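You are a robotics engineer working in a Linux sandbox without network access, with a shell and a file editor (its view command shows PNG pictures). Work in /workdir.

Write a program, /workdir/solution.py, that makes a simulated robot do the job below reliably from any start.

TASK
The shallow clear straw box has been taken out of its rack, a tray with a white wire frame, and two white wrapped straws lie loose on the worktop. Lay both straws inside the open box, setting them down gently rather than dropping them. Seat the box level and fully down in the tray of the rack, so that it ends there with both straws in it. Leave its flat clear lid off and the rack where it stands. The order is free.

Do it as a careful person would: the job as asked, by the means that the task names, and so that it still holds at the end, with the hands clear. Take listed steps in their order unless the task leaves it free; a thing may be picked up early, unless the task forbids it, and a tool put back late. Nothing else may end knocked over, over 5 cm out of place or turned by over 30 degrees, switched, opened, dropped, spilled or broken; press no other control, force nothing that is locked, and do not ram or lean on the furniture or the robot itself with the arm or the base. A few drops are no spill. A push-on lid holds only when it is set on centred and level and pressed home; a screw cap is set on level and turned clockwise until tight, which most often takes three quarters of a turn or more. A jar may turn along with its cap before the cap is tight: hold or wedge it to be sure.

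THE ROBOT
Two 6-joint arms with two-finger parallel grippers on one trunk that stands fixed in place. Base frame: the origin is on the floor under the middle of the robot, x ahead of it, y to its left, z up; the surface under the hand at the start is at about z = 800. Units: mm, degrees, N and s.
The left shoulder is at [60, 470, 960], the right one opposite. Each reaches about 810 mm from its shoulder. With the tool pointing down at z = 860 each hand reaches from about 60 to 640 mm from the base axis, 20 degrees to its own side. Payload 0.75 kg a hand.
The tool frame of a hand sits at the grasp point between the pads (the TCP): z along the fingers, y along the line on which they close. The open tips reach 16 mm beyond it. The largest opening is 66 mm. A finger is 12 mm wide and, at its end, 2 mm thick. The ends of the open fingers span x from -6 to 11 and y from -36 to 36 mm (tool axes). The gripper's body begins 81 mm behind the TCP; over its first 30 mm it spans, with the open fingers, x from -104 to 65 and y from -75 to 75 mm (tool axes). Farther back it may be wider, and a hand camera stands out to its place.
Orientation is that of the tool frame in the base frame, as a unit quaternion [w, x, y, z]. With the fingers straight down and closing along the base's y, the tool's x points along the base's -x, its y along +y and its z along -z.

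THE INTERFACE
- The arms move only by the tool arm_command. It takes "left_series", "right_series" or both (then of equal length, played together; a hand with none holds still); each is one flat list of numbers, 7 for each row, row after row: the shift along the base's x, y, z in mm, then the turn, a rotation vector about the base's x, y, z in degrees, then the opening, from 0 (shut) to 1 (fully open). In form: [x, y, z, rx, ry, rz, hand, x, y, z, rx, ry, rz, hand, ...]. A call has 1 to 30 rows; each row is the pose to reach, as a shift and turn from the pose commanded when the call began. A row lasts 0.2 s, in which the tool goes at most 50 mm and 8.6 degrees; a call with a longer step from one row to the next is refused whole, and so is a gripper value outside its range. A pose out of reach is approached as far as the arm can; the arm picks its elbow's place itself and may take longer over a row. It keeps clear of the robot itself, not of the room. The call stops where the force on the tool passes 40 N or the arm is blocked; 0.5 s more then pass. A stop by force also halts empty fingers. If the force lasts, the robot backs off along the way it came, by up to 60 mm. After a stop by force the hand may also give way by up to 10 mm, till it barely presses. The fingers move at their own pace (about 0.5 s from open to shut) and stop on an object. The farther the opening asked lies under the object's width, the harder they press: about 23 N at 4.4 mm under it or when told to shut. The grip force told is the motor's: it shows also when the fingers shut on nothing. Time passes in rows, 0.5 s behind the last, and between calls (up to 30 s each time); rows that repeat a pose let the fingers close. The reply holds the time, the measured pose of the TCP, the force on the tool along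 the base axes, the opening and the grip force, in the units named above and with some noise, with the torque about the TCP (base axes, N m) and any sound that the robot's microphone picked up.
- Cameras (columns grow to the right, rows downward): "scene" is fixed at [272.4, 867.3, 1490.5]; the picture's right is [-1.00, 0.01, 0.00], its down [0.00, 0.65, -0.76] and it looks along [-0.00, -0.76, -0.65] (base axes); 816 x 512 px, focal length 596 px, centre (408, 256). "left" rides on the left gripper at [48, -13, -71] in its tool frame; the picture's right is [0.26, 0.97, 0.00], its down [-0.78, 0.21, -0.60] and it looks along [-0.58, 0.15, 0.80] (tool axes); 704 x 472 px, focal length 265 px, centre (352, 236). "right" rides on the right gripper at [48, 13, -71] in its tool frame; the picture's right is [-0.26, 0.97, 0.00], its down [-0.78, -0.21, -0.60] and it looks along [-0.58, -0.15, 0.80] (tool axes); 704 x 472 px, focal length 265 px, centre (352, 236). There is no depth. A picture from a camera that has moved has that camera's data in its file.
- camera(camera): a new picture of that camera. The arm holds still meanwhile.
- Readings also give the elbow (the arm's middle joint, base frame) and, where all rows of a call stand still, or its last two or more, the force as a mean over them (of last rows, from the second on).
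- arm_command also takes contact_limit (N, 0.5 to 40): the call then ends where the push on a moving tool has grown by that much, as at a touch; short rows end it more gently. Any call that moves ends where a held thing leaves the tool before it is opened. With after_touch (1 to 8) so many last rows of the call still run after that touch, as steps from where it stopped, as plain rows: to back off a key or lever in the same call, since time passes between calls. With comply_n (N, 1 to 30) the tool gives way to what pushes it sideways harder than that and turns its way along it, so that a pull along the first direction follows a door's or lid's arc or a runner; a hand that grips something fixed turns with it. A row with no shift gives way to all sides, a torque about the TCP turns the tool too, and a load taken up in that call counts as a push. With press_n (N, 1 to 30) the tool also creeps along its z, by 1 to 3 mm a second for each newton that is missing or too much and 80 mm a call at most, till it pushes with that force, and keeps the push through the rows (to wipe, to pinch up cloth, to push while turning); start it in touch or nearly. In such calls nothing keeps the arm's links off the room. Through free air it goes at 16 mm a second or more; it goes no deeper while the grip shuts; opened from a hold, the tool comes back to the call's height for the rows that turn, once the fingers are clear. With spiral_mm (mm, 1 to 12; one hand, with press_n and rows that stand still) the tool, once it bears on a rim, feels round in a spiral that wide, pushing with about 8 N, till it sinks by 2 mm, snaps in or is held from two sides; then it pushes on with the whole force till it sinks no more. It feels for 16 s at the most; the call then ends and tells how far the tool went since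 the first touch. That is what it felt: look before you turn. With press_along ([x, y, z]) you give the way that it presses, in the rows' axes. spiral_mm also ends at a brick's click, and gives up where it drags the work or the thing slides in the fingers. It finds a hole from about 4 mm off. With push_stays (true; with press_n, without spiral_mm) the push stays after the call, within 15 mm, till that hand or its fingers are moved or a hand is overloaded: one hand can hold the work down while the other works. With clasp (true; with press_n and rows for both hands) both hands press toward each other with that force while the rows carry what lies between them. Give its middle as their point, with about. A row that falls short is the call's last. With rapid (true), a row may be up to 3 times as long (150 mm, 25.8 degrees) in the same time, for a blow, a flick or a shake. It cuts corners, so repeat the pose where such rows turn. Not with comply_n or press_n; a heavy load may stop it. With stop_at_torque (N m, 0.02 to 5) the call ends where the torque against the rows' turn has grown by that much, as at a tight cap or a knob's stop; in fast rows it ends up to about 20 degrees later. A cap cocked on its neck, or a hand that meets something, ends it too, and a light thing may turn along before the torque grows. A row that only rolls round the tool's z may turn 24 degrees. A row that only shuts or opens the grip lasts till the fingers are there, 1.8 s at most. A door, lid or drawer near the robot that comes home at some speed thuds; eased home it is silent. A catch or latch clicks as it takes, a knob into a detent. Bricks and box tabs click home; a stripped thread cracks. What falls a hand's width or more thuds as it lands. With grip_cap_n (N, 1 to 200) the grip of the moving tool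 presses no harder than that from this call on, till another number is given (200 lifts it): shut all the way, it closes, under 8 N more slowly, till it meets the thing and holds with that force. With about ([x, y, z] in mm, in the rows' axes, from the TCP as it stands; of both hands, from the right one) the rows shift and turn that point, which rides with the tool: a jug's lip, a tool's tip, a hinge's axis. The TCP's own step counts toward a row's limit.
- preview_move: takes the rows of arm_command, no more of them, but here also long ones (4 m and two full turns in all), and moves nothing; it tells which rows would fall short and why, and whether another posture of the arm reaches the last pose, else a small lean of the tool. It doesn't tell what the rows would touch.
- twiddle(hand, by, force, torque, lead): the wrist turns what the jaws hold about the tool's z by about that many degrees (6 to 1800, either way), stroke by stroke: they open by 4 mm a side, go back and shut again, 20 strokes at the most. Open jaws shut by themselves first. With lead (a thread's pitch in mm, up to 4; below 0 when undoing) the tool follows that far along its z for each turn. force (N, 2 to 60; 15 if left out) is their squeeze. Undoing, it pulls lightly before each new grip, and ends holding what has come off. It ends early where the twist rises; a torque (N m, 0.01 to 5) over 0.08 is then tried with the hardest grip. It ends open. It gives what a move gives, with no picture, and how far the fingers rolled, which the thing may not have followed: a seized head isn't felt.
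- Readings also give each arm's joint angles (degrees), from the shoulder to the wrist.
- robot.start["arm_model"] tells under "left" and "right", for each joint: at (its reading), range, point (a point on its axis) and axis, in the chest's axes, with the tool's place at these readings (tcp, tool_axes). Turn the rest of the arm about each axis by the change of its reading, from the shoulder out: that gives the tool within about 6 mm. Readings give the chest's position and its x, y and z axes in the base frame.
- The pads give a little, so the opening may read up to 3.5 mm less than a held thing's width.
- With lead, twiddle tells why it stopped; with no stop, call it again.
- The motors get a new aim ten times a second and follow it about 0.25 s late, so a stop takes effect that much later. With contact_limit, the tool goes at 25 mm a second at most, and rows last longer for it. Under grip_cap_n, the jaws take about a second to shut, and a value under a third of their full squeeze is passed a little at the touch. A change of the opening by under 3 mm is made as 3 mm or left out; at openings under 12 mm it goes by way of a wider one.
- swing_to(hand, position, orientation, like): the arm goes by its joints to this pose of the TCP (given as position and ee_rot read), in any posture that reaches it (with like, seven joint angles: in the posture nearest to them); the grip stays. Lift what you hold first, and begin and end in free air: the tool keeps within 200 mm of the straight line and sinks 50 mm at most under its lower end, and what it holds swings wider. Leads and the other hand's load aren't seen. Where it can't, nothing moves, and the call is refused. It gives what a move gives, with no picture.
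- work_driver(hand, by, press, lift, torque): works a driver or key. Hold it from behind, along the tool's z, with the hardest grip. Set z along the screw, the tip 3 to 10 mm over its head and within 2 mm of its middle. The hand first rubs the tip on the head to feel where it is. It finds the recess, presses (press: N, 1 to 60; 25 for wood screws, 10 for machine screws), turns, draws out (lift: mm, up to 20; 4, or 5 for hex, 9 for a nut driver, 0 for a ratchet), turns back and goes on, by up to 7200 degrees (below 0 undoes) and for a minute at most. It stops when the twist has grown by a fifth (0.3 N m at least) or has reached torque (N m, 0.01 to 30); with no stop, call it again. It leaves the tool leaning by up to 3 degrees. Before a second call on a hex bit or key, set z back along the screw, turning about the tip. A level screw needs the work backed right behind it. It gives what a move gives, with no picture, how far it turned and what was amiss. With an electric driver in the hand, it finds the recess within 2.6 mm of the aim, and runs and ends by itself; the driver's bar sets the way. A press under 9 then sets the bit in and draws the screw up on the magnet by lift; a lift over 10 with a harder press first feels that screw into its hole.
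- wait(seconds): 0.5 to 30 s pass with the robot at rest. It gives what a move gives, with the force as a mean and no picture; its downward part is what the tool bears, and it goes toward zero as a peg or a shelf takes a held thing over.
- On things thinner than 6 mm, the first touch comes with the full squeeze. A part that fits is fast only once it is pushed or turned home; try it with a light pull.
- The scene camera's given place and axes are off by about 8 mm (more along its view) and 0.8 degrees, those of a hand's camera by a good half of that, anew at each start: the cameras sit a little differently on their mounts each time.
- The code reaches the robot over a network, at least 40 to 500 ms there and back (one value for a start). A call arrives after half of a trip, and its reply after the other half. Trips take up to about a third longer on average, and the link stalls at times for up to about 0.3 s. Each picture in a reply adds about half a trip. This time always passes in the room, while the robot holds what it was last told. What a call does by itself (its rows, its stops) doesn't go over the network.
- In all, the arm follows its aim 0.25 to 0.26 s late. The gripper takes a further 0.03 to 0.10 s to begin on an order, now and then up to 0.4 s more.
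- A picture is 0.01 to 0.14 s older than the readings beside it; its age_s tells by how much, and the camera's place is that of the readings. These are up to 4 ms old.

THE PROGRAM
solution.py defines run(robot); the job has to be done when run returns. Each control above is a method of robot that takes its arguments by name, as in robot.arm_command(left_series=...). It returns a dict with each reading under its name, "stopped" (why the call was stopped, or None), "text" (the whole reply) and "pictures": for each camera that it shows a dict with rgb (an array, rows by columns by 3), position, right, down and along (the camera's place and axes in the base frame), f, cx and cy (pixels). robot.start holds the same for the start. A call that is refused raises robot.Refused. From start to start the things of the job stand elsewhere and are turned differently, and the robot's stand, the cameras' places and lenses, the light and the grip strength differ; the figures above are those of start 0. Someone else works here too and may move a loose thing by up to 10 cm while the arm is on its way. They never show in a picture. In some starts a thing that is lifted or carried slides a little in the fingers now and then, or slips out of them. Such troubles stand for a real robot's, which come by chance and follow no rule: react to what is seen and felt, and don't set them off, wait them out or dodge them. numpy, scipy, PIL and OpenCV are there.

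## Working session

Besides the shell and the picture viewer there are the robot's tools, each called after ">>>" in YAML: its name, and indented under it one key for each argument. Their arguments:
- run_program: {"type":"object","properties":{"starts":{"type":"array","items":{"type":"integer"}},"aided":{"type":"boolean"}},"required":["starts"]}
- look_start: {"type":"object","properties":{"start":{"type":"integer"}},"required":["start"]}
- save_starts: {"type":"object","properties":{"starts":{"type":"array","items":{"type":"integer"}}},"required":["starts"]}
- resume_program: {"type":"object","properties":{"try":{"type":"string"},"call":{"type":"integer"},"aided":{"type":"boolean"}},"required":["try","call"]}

Start 0 reads:
clock: 0.0
left_position: [313.1, 277.2, 1134.4]
left_ee_rot: [-0.004, 0.001, 1.0, 0.003]
left_ft_force: [0.7, -0.3, 0.6]
left_wrist_torque: [-0.01, 0.06, 0.0]
left_opening: 66.0
left_grasp_force: 0.0
left_joint angles: [37.2, -5.9, 0.0, 82.5, 0.1, 104.0, 37.1]
left_elbow: [83.0, 453.0, 1264.8]
right_position: [354.1, -13.0, 1023.9]
right_ee_rot: [-0.002, -0.001, 1.0, -0.004]
right_ft_force: [0.4, -0.2, 0.3]
right_wrist_torque: [-0.01, 0.02, 0.02]
right_opening: 66.0
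right_grasp_force: 0.1
right_joint angles: [57.2, 53.2, 0.0, 10.8, 0.0, 116.6, 57.1]
right_elbow: [208.9, -238.0, 1092.0]
chest position: [0.0, 0.1, 960.0]
chest axes: [[1.0, -0.0002, 0.0], [0.0002, 1.0, 0.0], [0.0, 0.0, 1.0]]
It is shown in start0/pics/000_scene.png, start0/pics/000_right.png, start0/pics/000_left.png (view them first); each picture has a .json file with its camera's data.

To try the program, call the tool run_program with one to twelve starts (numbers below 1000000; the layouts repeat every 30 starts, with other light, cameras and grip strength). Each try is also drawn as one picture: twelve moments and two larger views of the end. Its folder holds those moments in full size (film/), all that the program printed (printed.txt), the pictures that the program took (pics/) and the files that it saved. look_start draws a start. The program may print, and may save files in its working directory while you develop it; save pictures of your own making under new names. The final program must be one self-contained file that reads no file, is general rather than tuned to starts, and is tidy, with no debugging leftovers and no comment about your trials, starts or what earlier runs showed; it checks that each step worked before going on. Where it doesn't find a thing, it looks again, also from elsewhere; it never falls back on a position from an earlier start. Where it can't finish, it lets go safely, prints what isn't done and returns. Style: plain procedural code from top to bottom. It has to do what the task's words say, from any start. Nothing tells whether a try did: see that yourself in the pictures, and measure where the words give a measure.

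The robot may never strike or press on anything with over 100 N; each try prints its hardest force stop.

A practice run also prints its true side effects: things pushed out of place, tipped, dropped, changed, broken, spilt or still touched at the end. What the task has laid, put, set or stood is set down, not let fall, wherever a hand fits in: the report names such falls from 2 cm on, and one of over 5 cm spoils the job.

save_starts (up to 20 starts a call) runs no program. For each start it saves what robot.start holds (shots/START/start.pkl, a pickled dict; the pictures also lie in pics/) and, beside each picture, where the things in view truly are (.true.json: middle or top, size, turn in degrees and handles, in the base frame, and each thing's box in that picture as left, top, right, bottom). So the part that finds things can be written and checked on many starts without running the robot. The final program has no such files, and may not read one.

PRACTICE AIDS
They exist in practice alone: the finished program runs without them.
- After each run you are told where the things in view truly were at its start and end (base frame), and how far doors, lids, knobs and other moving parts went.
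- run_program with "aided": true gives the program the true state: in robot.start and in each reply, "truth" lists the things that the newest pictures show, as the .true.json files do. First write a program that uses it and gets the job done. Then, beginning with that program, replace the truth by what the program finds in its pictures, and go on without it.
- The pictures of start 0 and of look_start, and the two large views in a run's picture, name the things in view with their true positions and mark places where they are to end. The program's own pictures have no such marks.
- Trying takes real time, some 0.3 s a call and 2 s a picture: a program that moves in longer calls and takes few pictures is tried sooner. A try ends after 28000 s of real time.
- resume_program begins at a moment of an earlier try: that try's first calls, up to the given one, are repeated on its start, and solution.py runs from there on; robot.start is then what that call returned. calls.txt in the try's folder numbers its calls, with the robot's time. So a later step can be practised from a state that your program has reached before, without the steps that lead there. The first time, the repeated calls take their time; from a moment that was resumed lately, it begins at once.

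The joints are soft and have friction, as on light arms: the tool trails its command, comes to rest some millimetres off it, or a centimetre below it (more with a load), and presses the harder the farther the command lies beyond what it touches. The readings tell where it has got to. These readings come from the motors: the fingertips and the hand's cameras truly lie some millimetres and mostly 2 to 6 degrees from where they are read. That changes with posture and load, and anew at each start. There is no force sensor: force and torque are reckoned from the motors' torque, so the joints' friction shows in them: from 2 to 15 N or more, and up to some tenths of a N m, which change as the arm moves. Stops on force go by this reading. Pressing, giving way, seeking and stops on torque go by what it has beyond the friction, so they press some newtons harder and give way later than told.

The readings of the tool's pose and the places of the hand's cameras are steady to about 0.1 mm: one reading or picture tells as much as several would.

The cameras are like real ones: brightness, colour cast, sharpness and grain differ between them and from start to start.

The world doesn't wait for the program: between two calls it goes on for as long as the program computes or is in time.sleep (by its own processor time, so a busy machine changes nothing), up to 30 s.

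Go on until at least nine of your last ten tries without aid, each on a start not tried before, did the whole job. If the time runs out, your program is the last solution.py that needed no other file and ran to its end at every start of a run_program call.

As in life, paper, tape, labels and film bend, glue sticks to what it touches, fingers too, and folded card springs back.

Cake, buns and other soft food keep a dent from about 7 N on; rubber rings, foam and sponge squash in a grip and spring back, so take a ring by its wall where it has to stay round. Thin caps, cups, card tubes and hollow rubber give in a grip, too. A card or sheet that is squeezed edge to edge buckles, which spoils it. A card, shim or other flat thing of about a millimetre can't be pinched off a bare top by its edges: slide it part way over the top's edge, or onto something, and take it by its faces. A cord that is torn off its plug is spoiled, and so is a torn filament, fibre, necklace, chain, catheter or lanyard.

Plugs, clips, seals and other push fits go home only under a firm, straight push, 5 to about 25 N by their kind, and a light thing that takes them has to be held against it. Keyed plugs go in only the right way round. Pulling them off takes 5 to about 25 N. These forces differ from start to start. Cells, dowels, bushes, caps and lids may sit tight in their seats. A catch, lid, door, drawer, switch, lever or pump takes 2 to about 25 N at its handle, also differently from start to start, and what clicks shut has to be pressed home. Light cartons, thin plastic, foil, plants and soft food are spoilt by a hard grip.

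```bash
cd /workdir; ls -laR . | head -50; for f in start0/pics/*.json; do echo $f; cat $f; echo; done; nproc; free -g; python3 -c "import cv2, scipy, numpy; print(cv2.__version__, scipy.__version__, numpy.__version__)"
```

```text
.:
total 16
drwxr-xr-x  4 agent agent 4096 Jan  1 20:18 .
drwxr-xr-x 22 root  root  4096 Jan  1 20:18 ..
drwxr-xr-x  2 agent agent 4096 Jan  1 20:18 pics
drwxr-xr-x  3 agent agent 4096 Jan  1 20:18 start0

./pics:
total 8
drwxr-xr-x 2 agent agent 4096 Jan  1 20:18 .
drwxr-xr-x 4 agent agent 4096 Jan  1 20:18 ..

./start0:
total 12
drwxr-xr-x 3 agent agent 4096 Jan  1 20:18 .
drwxr-xr-x 4 agent agent 4096 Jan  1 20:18 ..
drwxr-xr-x 2 agent agent 4096 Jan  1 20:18 pics

./start0/pics:
total 1524
drwxr-xr-x 2 agent agent   4096 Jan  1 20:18 .
drwxr-xr-x 3 agent agent   4096 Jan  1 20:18 ..
-rw-r--r-- 1 agent agent    196 Jan  1  1970 000_left.json
-rw-r--r-- 1 agent agent 484930 Jan  1  1970 000_left.png
-rw-r--r-- 1 agent agent    191 Jan  1  1970 000_right.json
-rw-r--r-- 1 agent agent 415340 Jan  1  1970 000_right.png
-rw-r--r-- 1 agent agent    191 Jan  1  1970 000_scene.json
-rw-r--r-- 1 agent agent 631624 Jan  1  1970 000_scene.png
start0/pics/000_left.json
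{"position": [265.3, 263.4, 1205.1], "right": [-0.2552, 0.9668, 0.0087], "down": [0.7815, 0.2009, 0.5907], "along": [0.5694, 0.1576, -0.8068], "f": 265.2, "cx": 352.0, "cy": 236.0, "age_s": 0.034}
start0/pics/000_right.json
{"position": [306.9, -0.9, 1094.8], "right": [0.254, 0.9672, -0.0076], "down": [0.7792, -0.2, 0.594], "along": [0.573, -0.1568, -0.8044], "f": 265.2, "cx": 352.0, "cy": 236.0, "age_s": 0.034}
start0/pics/000_scene.json
{"position": [272.4, 867.3, 1490.5], "right": [-1.0, 0.0054, 0.0], "down": [0.0035, 0.6487, -0.761], "along": [-0.0041, -0.761, -0.6487], "f": 596.5, "cx": 408.0, "cy": 256.0, "age_s": 0.067}
2
               total        used        free      shared  buff/cache   available
Mem:               3           0           3           0           0           3
Swap:              0           0           0
4.12.0 1.16.1 2.3.5
```

View /workdir/start0/pics/000_scene.png

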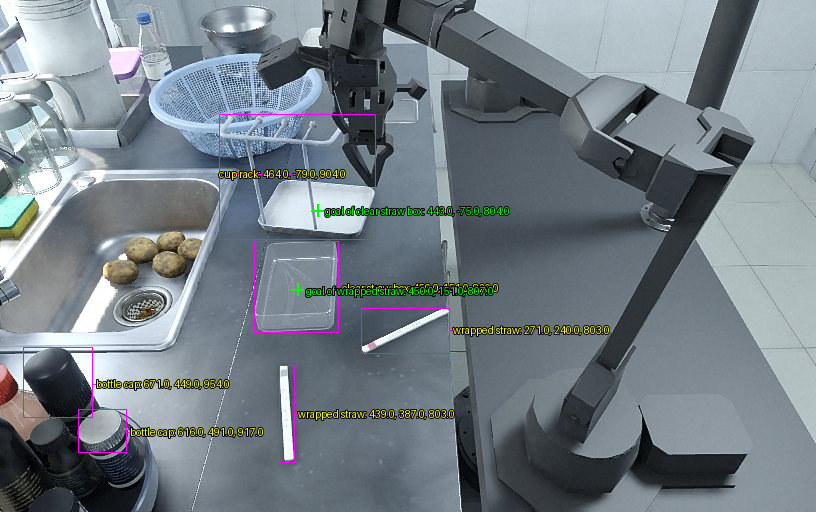

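View /workdir/start0/pics/000_right.png

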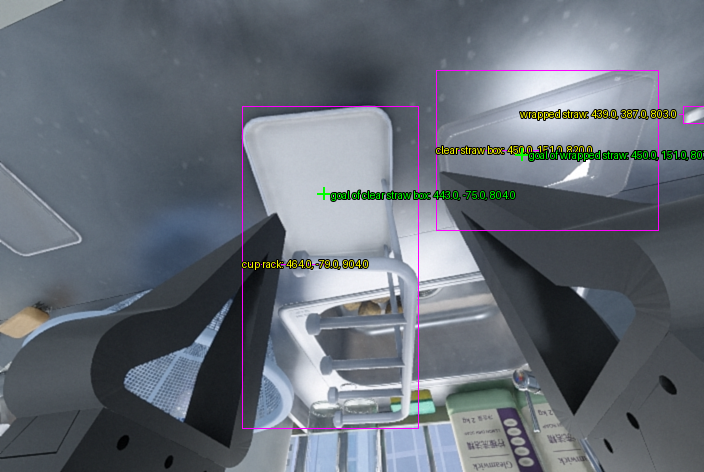

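View /workdir/start0/pics/000_left.png

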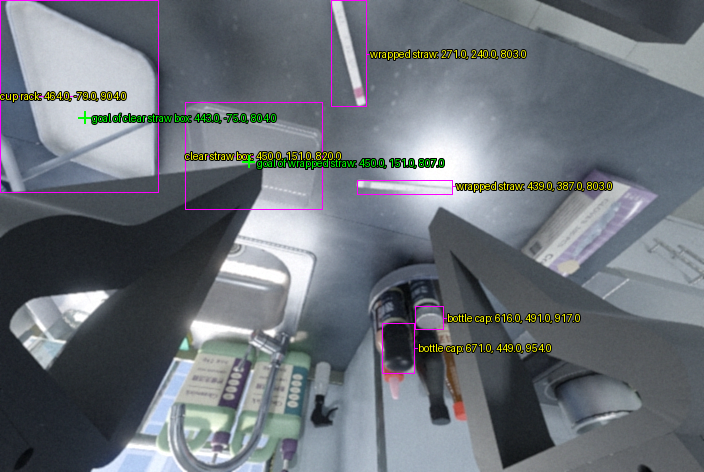

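>>> save_starts:
  starts: [0,1,2,3,4,5,6,7,8,9,10,11,12,13,14,15,16,17,18,19]

```text
shots/0: start.pkl, pics/000_scene.true.json, pics/000_right.true.json, pics/000_left.true.json
shots/1: start.pkl, pics/000_scene.true.json, pics/000_right.true.json, pics/000_left.true.json
shots/2: start.pkl, pics/000_scene.true.json, pics/000_right.true.json, pics/000_left.true.json
shots/3: start.pkl, pics/000_scene.true.json, pics/000_right.true.json, pics/000_left.true.json
shots/4: start.pkl, pics/000_scene.true.json, pics/000_right.true.json, pics/000_left.true.json
shots/5: start.pkl, pics/000_scene.true.json, pics/000_right.true.json, pics/000_left.true.json
shots/6: start.pkl, pics/000_scene.true.json, pics/000_right.true.json, pics/000_left.true.json
shots/7: start.pkl, pics/000_scene.true.json, pics/000_right.true.json, pics/000_left.true.json
shots/8: start.pkl, pics/000_scene.true.json, pics/000_right.true.json, pics/000_left.true.json
shots/9: start.pkl, pics/000_scene.true.json, pics/000_right.true.json, pics/000_left.true.json
shots/10: start.pkl, pics/000_scene.true.json, pics/000_right.true.json, pics/000_left.true.json
shots/11: start.pkl, pics/000_scene.true.json, pics/000_right.true.json, pics/000_left.true.json
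shots/12: start.pkl, pics/000_scene.true.json, pics/000_right.true.json, pics/000_left.true.json
shots/13: start.pkl, pics/000_scene.true.json, pics/000_right.true.json, pics/000_left.true.json
shots/14: start.pkl, pics/000_scene.true.json, pics/000_right.true.json, pics/000_left.true.json
shots/15: start.pkl, pics/000_scene.true.json, pics/000_right.true.json, pics/000_left.true.json
shots/16: start.pkl, pics/000_scene.true.json, pics/000_right.true.json, pics/000_left.true.json
shots/17: start.pkl, pics/000_scene.true.json, pics/000_right.true.json, pics/000_left.true.json
shots/18: start.pkl, pics/000_scene.true.json, pics/000_right.true.json, pics/000_left.true.json
shots/19: start.pkl, pics/000_scene.true.json, pics/000_right.true.json, pics/000_left.true.json
```

>>> look_start:
  start: 1

```text
clock: 0.0
left_position: [336.0, 112.5, 1026.0]
left_ee_rot: [-0.002, 0.001, 1.0, 0.005]
left_ft_force: [-0.2, 0.5, -0.2]
left_wrist_torque: [-0.08, 0.0, -0.01]
left_opening: 66.0
left_grasp_force: 0.1
left_joint angles: [52.4, 19.0, 0.0, 70.7, -0.1, 91.0, 52.2]
left_elbow: [153.9, 347.9, 1224.0]
right_position: [372.3, -190.2, 1025.8]
right_ee_rot: [-0.005, -0.001, 1.0, -0.003]
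right_ft_force: [-0.7, -0.2, -0.5]
right_wrist_torque: [-0.02, -0.02, 0.02]
right_opening: 66.0
right_grasp_force: 0.0
right_joint angles: [41.8, 12.3, 0.0, 80.5, 0.2, 87.9, 41.6]
right_elbow: [151.1, -389.1, 1240.1]
chest position: [-0.1, -0.1, 960.0]
chest axes: [[1.0, 0.0, 0.0], [0.0, 1.0, 0.0], [0.0, 0.0, 1.0]]
pictures: runs/002_start1/pics/000_scene.png, runs/002_start1/pics/000_right.png, runs/002_start1/pics/000_left.png
```

```bash
cd /workdir; ls shots/0 shots/0/pics; cat shots/0/pics/000_scene.true.json; echo; cat shots/0/pics/000_right.true.json; echo; python3 -c "
import pickle
d=pickle.load(open('shots/0/start.pkl','rb'))
for k,v in d.items():
    if k=='pictures':
        for c,p in v.items(): print(c,{a:(b if a!='rgb' else b.shape) for a,b in p.items()})
    else: print(k,repr(v))
"
```

```text
shots/0:
pics
start.pkl

shots/0/pics:
000_left.json
000_left.png
000_left.true.json
000_right.json
000_right.png
000_right.true.json
000_scene.json
000_scene.png
000_scene.true.json
{"time_s": 0.0, "things": [{"name": "wrapped straw", "centre": [271.0, 240.0, 803.0], "size": [12.0, 158.0, 6.0], "yaw": -58.0, "tilt": 0, "foot_top_z": [800.0, 806.0], "box": [361, 308, 449, 353]}, {"name": "clear straw box", "centre": [450.0, 151.0, 820.0], "size": [120.0, 178.0, 40.0], "yaw": -177.0, "tilt": 0, "foot_top_z": [800.0, 840.0], "box": [254, 241, 338, 332]}, {"name": "wrapped straw", "centre": [439.0, 387.0, 803.0], "size": [12.0, 158.0, 6.0], "yaw": -169.0, "tilt": 0, "foot_top_z": [800.0, 806.0], "box": [279, 365, 294, 462]}, {"name": "cup rack", "top": [443.0, -75.0, 804.0], "size": [142.0, 188.0], "yaw": -100.0}, {"name": "cup rack", "centre": [464.0, -79.0, 904.0], "size": [154.0, 244.0, 208.0], "yaw": -100.0, "tilt": 0, "foot_top_z": [800.0, 1008.0], "box": [219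, 114, 375, 239]}, {"name": "bottle cap", "centre": [616.0, 491.0, 917.0], "size": [46.0, 46.0, 18.0], "yaw": -30.0, "tilt": 0, "foot_top_z": [908.0, 926.0], "box": [78, 409, 126, 452]}, {"name": "bottle cap", "centre": [671.0, 449.0, 954.0], "size": [51.0, 51.0, 72.0], "yaw": -20.0, "tilt": 0, "foot_top_z": [918.0, 990.0], "box": [23, 347, 92, 417]}]}
{"time_s": 0.0, "things": [{"name": "wrapped straw", "centre": [271.0, 240.0, 803.0], "size": [12.0, 158.0, 6.0], "yaw": -58.0, "tilt": 0, "foot_top_z": [800.0, 806.0]}, {"name": "clear straw box", "centre": [450.0, 151.0, 820.0], "size": [120.0, 178.0, 40.0], "yaw": -177.0, "tilt": 0, "foot_top_z": [800.0, 840.0], "box": [436, 70, 658, 230]}, {"name": "wrapped straw", "centre": [439.0, 387.0, 803.0], "size": [12.0, 158.0, 6.0], "yaw": -169.0, "tilt": 0, "foot_top_z": [800.0, 806.0], "box": [683, 106, 704, 123]}, {"name": "cup rack", "top": [443.0, -75.0, 804.0], "size": [142.0, 188.0], "yaw": -100.0}, {"name": "cup rack", "centre": [464.0, -79.0, 904.0], "size": [154.0, 244.0, 208.0], "yaw": -100.0, "tilt": 0, "foot_top_z": [800.0, 1008.0], "box": [242, 106, 418, 428]}, {"name": "bottle cap", "centre": [616.0, 491.0, 917.0], "size": [46.0, 46.0, 18.0], "yaw": -30.0, "tilt": 0, "foot_top_z": [908.0, 926.0]}, {"name": "bottle cap", "centre": [671.0, 449.0, 954.0], "size": [51.0, 51.0, 72.0], "yaw": -20.0, "tilt": 0, "foot_top_z": [918.0, 990.0]}]}
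stopped None
text 'clock: 0.0\nleft_position: [313.1, 277.2, 1134.4]\nleft_ee_rot: [-0.004, 0.001, 1.0, 0.003]\nleft_ft_force: [0.7, -0.3, 0.6]\nleft_wrist_torque: [-0.01, 0.06, 0.0]\nleft_opening: 66.0\nleft_grasp_force: 0.0\nleft_joint angles: [37.2, -5.9, 0.0, 82.5, 0.1, 104.0, 37.1]\nleft_elbow: [83.0, 453.0, 1264.8]\nright_position: [354.1, -13.0, 1023.9]\nright_ee_rot: [-0.002, -0.001, 1.0, -0.004]\nright_ft_force: [0.4, -0.2, 0.3]\nright_wrist_torque: [-0.01, 0.02, 0.02]\nright_opening: 66.0\nright_grasp_force: 0.1\nright_joint angles: [57.2, 53.2, 0.0, 10.8, 0.0, 116.6, 57.1]\nright_elbow: [208.9, -238.0, 1092.0]\nchest position: [0.0, 0.1, 960.0]\nchest axes: [[1.0, -0.0002, 0.0], [0.0002, 1.0, 0.0], [0.0, 0.0, 1.0]]'
clock 0.0
left_position [313.1, 277.2, 1134.4]
left_ee_rot [-0.004, 0.001, 1.0, 0.003]
left_ft_force [0.7, -0.3, 0.6]
left_wrist_torque [-0.01, 0.06, 0.0]
left_opening 66.0
left_grasp_force 0.0
left_joint angles [37.2, -5.9, 0.0, 82.5, 0.1, 104.0, 37.1]
left_elbow [83.0, 453.0, 1264.8]
right_position [354.1, -13.0, 1023.9]
right_ee_rot [-0.002, -0.001, 1.0, -0.004]
right_ft_force [0.4, -0.2, 0.3]
right_wrist_torque [-0.01, 0.02, 0.02]
right_opening 66.0
right_grasp_force 0.1
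right_joint angles [57.2, 53.2, 0.0, 10.8, 0.0, 116.6, 57.1]
right_elbow [208.9, -238.0, 1092.0]
chest position [0.0, 0.1, 960.0]
chest axes [[1.0, -0.0002, 0.0], [0.0002, 1.0, 0.0], [0.0, 0.0, 1.0]]
scene {'position': array([ 272.4,  867.3, 1490.5]), 'right': array([-1.    ,  0.0054,  0.    ]), 'down': array([ 0.0035,  0.6487, -0.761 ]), 'along': array([-0.0041, -0.761 , -0.6487]), 'f': 596.5, 'cx': 408.0, 'cy': 256.0, 'age_s': 0.067, 'rgb': (512, 816, 3)}
right {'position': array([ 3.0690e+02, -9.0000e-01,  1.0948e+03]), 'right': array([ 0.254 ,  0.9672, -0.0076]), 'down': array([ 0.7792, -0.2   ,  0.594 ]), 'along': array([ 0.573 , -0.1568, -0.8044]), 'f': 265.2, 'cx': 352.0, 'cy': 236.0, 'age_s': 0.034, 'rgb': (472, 704, 3)}
left {'position': array([ 265.3,  263.4, 1205.1]), 'right': array([-0.2552,  0.9668,  0.0087]), 'down': array([0.7815, 0.2009, 0.5907]), 'along': array([ 0.5694,  0.1576, -0.8068]), 'f': 265.2, 'cx': 352.0, 'cy': 236.0, 'age_s': 0.034, 'rgb': (472, 704, 3)}
arm_model {'left': {'at': [37.22, -5.9, 0.0, 82.49, 0.12, 104.04, 37.11], 'range': [[-175.0, 175.0], [-104.0, 70.0], [0.0, 0.0], [2.0, 178.0], [-175.0, 175.0], [-105.0, 126.0], [-175.0, 175.0]], 'point': [[60.0, 470.0, -48.1], [60.0, 470.0, 0.0], [60.0, 470.0, 0.0], [82.6, 452.8, 304.5], [237.5, 335.1, 350.9], [315.0, 276.3, 374.1], [313.9, 276.8, 269.4]], 'axis': [[0.0, 0.0, -1.0], [0.6049, 0.7963, 0.0], [0.0, 0.0, 0.0], [0.6049, 0.7963, 0.0], [-0.7746, 0.5884, -0.2319], [0.6053, 0.796, -0.002], [0.01, -0.0051, 0.9999]], 'slides': [False, False, False, False, False, False, False], 'tcp': [313.1, 277.3, 174.4], 'tool_axes': [[-1.0, 0.0017, 0.0092], [0.0017, 1.0, 0.0051], [-0.0092, 0.0051, -0.9999]]}, 'right': {'at': [57.24, 53.19, 0.0, 10.76, 0.03, 116.59, 57.14], 'range': [[-175.0, 175.0], [-104.0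, 70.0], [0.0, 0.0], [2.0, 178.0], [-175.0, 175.0], [-105.0, 126.0], [-175.0, 175.0]], 'point': [[60.0, -470.0, -48.1], [60.0, -470.0, 0.0], [60.0, -470.0, 0.0], [209.3, -238.0, 132.1], [306.5, -86.9, 219.9], [355.1, -11.3, 263.8], [354.5, -12.1, 159.0]], 'axis': [[0.0, 0.0, 1.0], [-0.841, 0.5411, 0.0], [0.0, 0.0, 0.0], [-0.841, 0.5411, 0.0], [0.4862, 0.7556, 0.439], [-0.8411, 0.5409, 0.0005], [-0.0056, -0.0078, -1.0]], 'slides': [False, False, False, False, False, False, False], 'tcp': [354.1, -12.9, 64.0], 'tool_axes': [[-1.0, -0.0012, 0.0049], [-0.0013, 1.0, -0.0078], [-0.0049, -0.0078, -1.0]]}}
```

View /workdir/runs/002_start1/pics/000_scene.png

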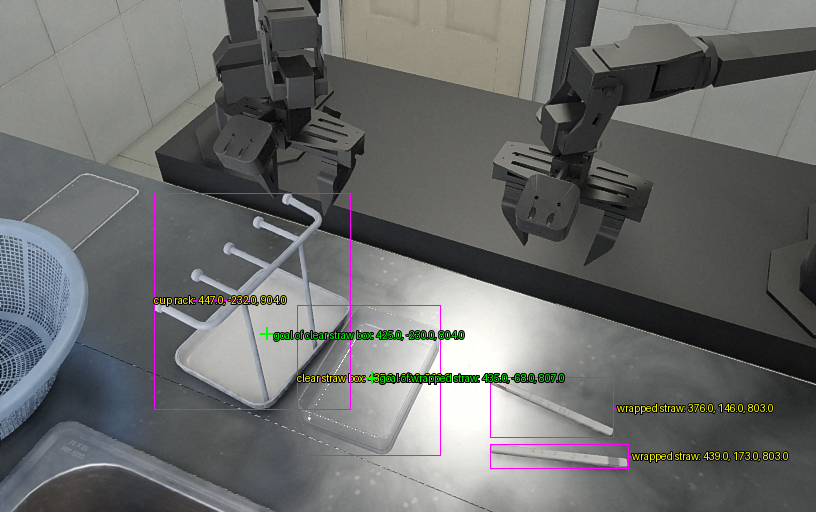

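```bash
cd /workdir; mkdir -p dev; cat > dev/sheet.py <<'E'
import sys, pickle, json, numpy as np
from PIL import Image, ImageDraw
def sheet(ims, cols, out, labels=None, scale=1.0):
    ims=[Image.fromarray(i) if isinstance(i,np.ndarray) else i for i in ims]
    ims=[i.resize((int(i.width*scale),int(i.height*scale)),Image.LANCZOS) if scale!=1 else i for i in ims]
    w=max(i.width for i in ims);h=max(i.height for i in ims)
    rows=(len(ims)+cols-1)//cols
    S=Image.new('RGB',(w*cols,h*rows))
    for k,i in enumerate(ims):
        S.paste(i,((k%cols)*w,(k//cols)*h))
        if labels: ImageDraw.Draw(S).text(((k%cols)*w+4,(k//cols)*h+4),str(labels[k]),fill=(255,255,0))
    S.save(out)
E
python3 - <<'E'
import sys; sys.path.insert(0,'dev')
from sheet import *
for g in range(4):
    ss=list(range(g*6,min(20,g*6+6)))
    if not ss: break
    sheet([pickle.load(open(f'shots/{s}/start.pkl','rb'))['pictures']['scene']['rgb'] if 'pictures' in pickle.load(open(f'shots/{s}/start.pkl','rb')) else None for s in ss],2,f'dev/sheet{g}.png',ss)
for s in range(20):
    d=pickle.load(open(f'shots/{s}/start.pkl','rb'))
    t=json.load(open(f'shots/{s}/pics/000_scene.true.json'))['things']
    p=d['pictures']['scene']
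    print(s,'cam',p['position'],p['along'],p['f'],p['rgb'].shape,'L',d['left_position'],'R',d['right_position'], d['pictures']['left']['f'],d['pictures']['right']['f'], d['arm_model']['left']['point'][1], d['arm_model']['right']['point'][1], d['chest position'])
    for x in t:
        if 'cap' not in x['name']: print('    ',x['name'],x.get('centre',x.get('top')),x['size'],x['yaw'])
E
```

```text
0 cam [ 272.4  867.3 1490.5] [-0.0041 -0.761  -0.6487] 596.5 (512, 816, 3) L [313.1, 277.2, 1134.4] R [354.1, -13.0, 1023.9] 265.2 265.2 [60.0, 470.0, 0.0] [60.0, -470.0, 0.0] [0.0, 0.1, 960.0]
     wrapped straw [271.0, 240.0, 803.0] [12.0, 158.0, 6.0] -58.0
     clear straw box [450.0, 151.0, 820.0] [120.0, 178.0, 40.0] -177.0
     wrapped straw [439.0, 387.0, 803.0] [12.0, 158.0, 6.0] -169.0
     cup rack [443.0, -75.0, 804.0] [142.0, 188.0] -100.0
     cup rack [464.0, -79.0, 904.0] [154.0, 244.0, 208.0] -100.0
1 cam [ 903.5  186.3 1542.1] [-0.6567 -0.2838 -0.6987] 703.4 (512, 816, 3) L [336.0, 112.5, 1026.0] R [372.3, -190.2, 1025.8] 265.2 265.2 [60.0, 470.0, 0.0] [60.0, -470.0, 0.0] [-0.1, -0.1, 960.0]
     wrapped straw [376.0, 146.0, 803.0] [12.0, 158.0, 6.0] 175.0
     clear straw box [435.0, -68.0, 820.0] [120.0, 178.0, 40.0] 91.0
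     wrapped straw [439.0, 173.0, 803.0] [12.0, 158.0, 6.0] 17.0
     cup rack [425.0, -230.0, 804.0] [142.0, 188.0] -96.0
     cup rack [447.0, -232.0, 904.0] [154.0, 244.0, 208.0] -96.0
     sesame oil bottle [616.0, 341.0, 870.0] [45.0, 45.0, 105.0] -30.0
     vinegar bottle [671.0, 299.0, 880.0] [47.0, 47.0, 125.0] -20.0
     chilli oil bottle [663.0, 356.0, 877.0] [43.0, 43.0, 118.0] -50.0
2 cam [ 536.6 -653.8 1434.9] [-0.3608  0.6748 -0.6437] 548.0 (512, 816, 3) L [299.9, 188.9, 1094.4] R [285.6, -52.0, 1087.5] 265.2 265.2 [60.0, 470.0, 0.0] [60.0, -470.0, 0.0] [0.2, -0.1, 959.9]
     wrapped straw [290.0, 150.0, 803.0] [12.0, 158.0, 6.0] 101.0
     clear straw box [400.0, 40.0, 820.0] [120.0, 178.0, 40.0] -90.0
     wrapped straw [342.0, 316.0, 803.0] [12.0, 158.0, 6.0] -27.0
     cup rack [341.0, -212.0, 804.0] [142.0, 188.0] -172.0
     cup rack [344.0, -234.0, 904.0] [154.0, 244.0, 208.0] -172.0
3 cam [ 930.9 -120.2 1494.2] [-0.7048  0.1745 -0.6876] 663.1 (512, 816, 3) L [392.5, 244.1, 1049.7] R [283.6, -61.2, 1087.7] 265.2 265.2 [60.0, 470.0, 0.0] [60.0, -470.0, 0.0] [0.0, -0.1, 960.0]
     wrapped straw [420.0, 160.0, 803.0] [12.0, 158.0, 6.0] 71.0
     clear straw box [400.0, 40.0, 820.0] [120.0, 178.0, 40.0] -90.0
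     wrapped straw [332.0, 272.0, 803.0] [12.0, 158.0, 6.0] 120.0
     cup rack [400.0, -134.0, 804.0] [142.0, 188.0] -104.0
     cup rack [421.0, -139.0, 904.0] [154.0, 244.0, 208.0] -104.0
     sesame oil bottle [616.0, 441.0, 870.0] [45.0, 45.0, 105.0] -30.0
     vinegar bottle [671.0, 399.0, 880.0] [47.0, 47.0, 125.0] -20.0
     chilli oil bottle [663.0, 456.0, 877.0] [43.0, 43.0, 118.0] -50.0
     oyster sauce bottle [731.0, 413.0, 897.0] [62.0, 62.0, 158.0] 2.0
     soy sauce bottle [711.0, 481.0, 930.0] [58.0, 58.0, 225.0] -10.0Traceback (most recent call last):
  File "<stdin>", line 13, in <module>
KeyError: 'size'
```

```bash
cd /workdir; python3 - <<'E'
import pickle, json
for s in range(20):
    d=pickle.load(open(f'shots/{s}/start.pkl','rb'))
    t=json.load(open(f'shots/{s}/pics/000_scene.true.json'))['things']
    p=d['pictures']['scene']
    print(s,'cam',p['position'],p['f'],'L',d['left_position'],'R',d['right_position'], d['pictures']['left']['f'],d['pictures']['right']['f'], d['arm_model']['left']['point'][1], d['chest position'][2])
    print('    ',[(x['name'].split()[-1],[int(v) for v in x.get('centre',x.get('top'))],x.get('yaw')) for x in t if any(k in x['name'] for k in ('straw','rack','lid'))])
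E
```

```text
0 cam [ 272.4  867.3 1490.5] 596.5 L [313.1, 277.2, 1134.4] R [354.1, -13.0, 1023.9] 265.2 265.2 [60.0, 470.0, 0.0] 960.0
     [('straw', [271, 240, 803], -58.0), ('box', [450, 151, 820], -177.0), ('straw', [439, 387, 803], -169.0), ('rack', [443, -75, 804], -100.0), ('rack', [464, -79, 904], -100.0)]
1 cam [ 903.5  186.3 1542.1] 703.4 L [336.0, 112.5, 1026.0] R [372.3, -190.2, 1025.8] 265.2 265.2 [60.0, 470.0, 0.0] 960.0
     [('straw', [376, 146, 803], 175.0), ('box', [435, -68, 820], 91.0), ('straw', [439, 173, 803], 17.0), ('rack', [425, -230, 804], -96.0), ('rack', [447, -232, 904], -96.0)]
2 cam [ 536.6 -653.8 1434.9] 548.0 L [299.9, 188.9, 1094.4] R [285.6, -52.0, 1087.5] 265.2 265.2 [60.0, 470.0, 0.0] 959.9
     [('straw', [290, 150, 803], 101.0), ('box', [400, 40, 820], -90.0), ('straw', [342, 316, 803], -27.0), ('rack', [341, -212, 804], -172.0), ('rack', [344, -234, 904], -172.0)]
3 cam [ 930.9 -120.2 1494.2] 663.1 L [392.5, 244.1, 1049.7] R [283.6, -61.2, 1087.7] 265.2 265.2 [60.0, 470.0, 0.0] 960.0
     [('straw', [420, 160, 803], 71.0), ('box', [400, 40, 820], -90.0), ('straw', [332, 272, 803], 120.0), ('rack', [400, -134, 804], -104.0), ('rack', [421, -139, 904], -104.0)]
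4 cam [ 806.2 -344.4 1492.4] 606.1 L [301.0, 186.6, 1089.3] R [323.4, -144.4, 1026.0] 265.2 265.2 [60.0, 470.0, 0.0] 959.9
     [('straw', [397, 148, 803], -86.0), ('box', [409, 2, 820], 87.0), ('straw', [281, 244, 803], 117.0), ('rack', [335, -210, 804], -92.0), ('rack', [357, -211, 904], -92.0)]
5 cam [ 753.1 -487.2 1486. ] 580.4 L [278.7, 82.1, 1069.6] R [304.8, -181.0, 1123.6] 265.2 265.2 [60.0, 470.0, 0.0] 960.1
     [('straw', [381, 107, 803], 88.0), ('box', [281, -46, 820], -171.0), ('straw', [319, 189, 803], 52.0), ('rack', [330, -274, 804], 94.0), ('rack', [308, -275, 904], 94.0)]
6 cam [ 764.5  332.5 1689.9] 610.9 L [286.0, 209.6, 1115.9] R [287.9, -36.8, 1082.3] 265.2 265.2 [60.0, 470.0, 0.0] 959.9
     [('straw', [458, 175, 803], 87.0), ('box', [359, 39, 820], 80.0), ('straw', [472, 308, 803], -18.0), ('rack', [470, -150, 804], 90.0), ('rack', [448, -150, 904], 90.0)]
7 cam [ 919.8  208.6 1492.2] 679.6 L [293.5, 198.0, 1129.2] R [346.2, -72.6, 1025.0] 265.2 265.2 [60.0, 470.0, 0.0] 959.9
     [('straw', [434, 146, 803], 90.0), ('box', [400, 40, 820], -90.0), ('straw', [317, 299, 803], -167.0), ('rack', [361, -114, 804], 91.0), ('rack', [339, -114, 904], 91.0)]
8 cam [ 719.4  435.7 1651.2] 627.8 L [340.7, 243.6, 1105.2] R [285.5, -51.1, 1061.2] 265.2 265.2 [60.0, 470.0, 0.0] 959.9
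     [('straw', [496, 260, 803], -105.0), ('box', [380, 102, 820], 17.0), ('straw', [379, 298, 803], 5.0), ('rack', [470, -100, 804], 90.0), ('rack', [448, -100, 904], 90.0)]
9 cam [ 797.6 -176.  1581.1] 595.5 L [312.6, 167.6, 1085.6] R [341.8, -93.1, 1024.7] 265.2 265.2 [60.0, 470.0, 0.0] 960.1
     [('straw', [259, 136, 803], 162.0), ('box', [443, 60, 820], 98.0), ('straw', [371, 264, 803], -97.0), ('rack', [385, -136, 804], -100.0), ('rack', [406, -140, 904], -100.0)]
10 cam [ 718.1 -531.6 1909.4] 703.4 L [351.0, 228.3, 1060.7] R [282.8, -65.8, 1094.1] 265.2 265.2 [60.0, 470.0, 0.0] 959.9
     [('straw', [464, 200, 803], 93.0), ('box', [381, 19, 820], 91.0), ('straw', [400, 170, 803], -90.0), ('rack', [402, -165, 804], -93.0), ('rack', [424, -166, 904], -93.0), ('lid', [638, 478, 902], -90.0)]
11 cam [-300.5  485.9 1395.5] 703.4 L [338.0, 246.1, 1059.0] R [345.3, -78.1, 1025.0] 265.2 265.2 [60.0, 470.0, 0.0] 960.0
     [('straw', [316, 134, 803], 85.0), ('box', [377, 24, 820], 104.0), ('straw', [384, 248, 803], 173.0), ('rack', [412, -165, 804], -89.0), ('rack', [434, -165, 904], -89.0), ('lid', [638, 528, 902], -90.0)]
12 cam [ 939.3  178.1 1490.7] 631.0 L [275.2, 223.0, 1149.4] R [288.5, -26.8, 1067.9] 265.2 265.2 [60.0, 470.0, 0.0] 960.0
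     [('straw', [439, 191, 803], -101.0), ('box', [295, 79, 820], -90.0), ('straw', [289, 296, 803], -130.0), ('rack', [420, -100, 804], 90.0), ('rack', [398, -100, 904], 90.0)]
13 cam [1012.4  117.5 1438.5] 703.4 L [319.5, 270.4, 1118.2] R [346.3, -71.4, 1025.8] 265.2 265.2 [60.0, 470.0, 0.0] 960.0
     [('straw', [299, 230, 803], 122.0), ('box', [436, 64, 820], -90.0), ('straw', [455, 300, 803], -114.0), ('rack', [430, -145, 804], -84.0), ('rack', [452, -143, 904], -84.0)]
14 cam [ 996.5 -222.5 1408.3] 591.2 L [295.3, 196.6, 1096.6] R [285.9, -49.2, 1054.9] 265.2 265.2 [60.0, 470.0, 0.0] 960.0
     [('straw', [414, 156, 803], -83.0), ('box', [294, 37, 820], 70.0), ('straw', [392, 351, 803], -96.0), ('rack', [446, -154, 804], -93.0), ('rack', [468, -155, 904], -93.0)]
15 cam [ 951.5   43.7 1465.4] 638.3 L [272.5, 99.4, 1078.4] R [303.0, -183.9, 1126.1] 265.2 265.2 [60.0, 470.0, 0.0] 960.0
     [('straw', [348, 89, 803], -108.0), ('box', [289, -94, 820], -100.0), ('straw', [413, 234, 803], -77.0), ('rack', [343, -292, 804], 93.0), ('rack', [321, -293, 904], 93.0)]
16 cam [ 989.3  -30.9 1380.5] 703.4 L [309.6, 173.5, 1098.3] R [286.1, -47.2, 1076.3] 265.2 265.2 [60.0, 470.0, 0.0] 960.1
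     [('straw', [396, 267, 803], 105.0), ('box', [368, 22, 820], 81.0), ('straw', [389, 200, 803], -95.0), ('rack', [321, -206, 804], 100.0), ('rack', [300, -210, 904], 100.0)]
17 cam [ 851.6   43.6 1579. ] 667.1 L [423.5, 336.3, 1076.1] R [282.3, -64.3, 1068.8] 265.2 265.2 [60.0, 470.0, 0.0] 959.9
     [('straw', [448, 250, 803], 20.0), ('box', [447, 50, 820], 98.0), ('straw', [309, 256, 803], -59.0), ('rack', [378, -124, 804], 92.0), ('rack', [356, -125, 904], 92.0), ('lid', [638, 528, 902], -90.0)]
18 cam [ 785.9 -791.7 1653. ] 703.4 L [366.6, 200.9, 1026.3] R [286.5, -46.6, 1071.3] 265.2 265.2 [60.0, 470.0, 0.0] 959.9
     [('straw', [421, 180, 803], -130.0), ('box', [396, 50, 820], 90.0), ('straw', [488, 303, 803], -56.0), ('rack', [349, -148, 804], -163.0), ('rack', [355, -169, 904], -163.0)]
19 cam [1004.   102.2 1491. ] 684.8 L [317.3, 158.3, 1026.2] R [348.0, -62.7, 1024.8] 265.2 265.2 [60.0, 470.0, 0.0] 959.8
     [('straw', [449, 152, 803], -69.0), ('box', [324, 7, 820], 87.0), ('straw', [336, 337, 803], 160.0), ('rack', [310, -218, 804], 153.0), ('rack', [300, -238, 904], 153.0)]
```

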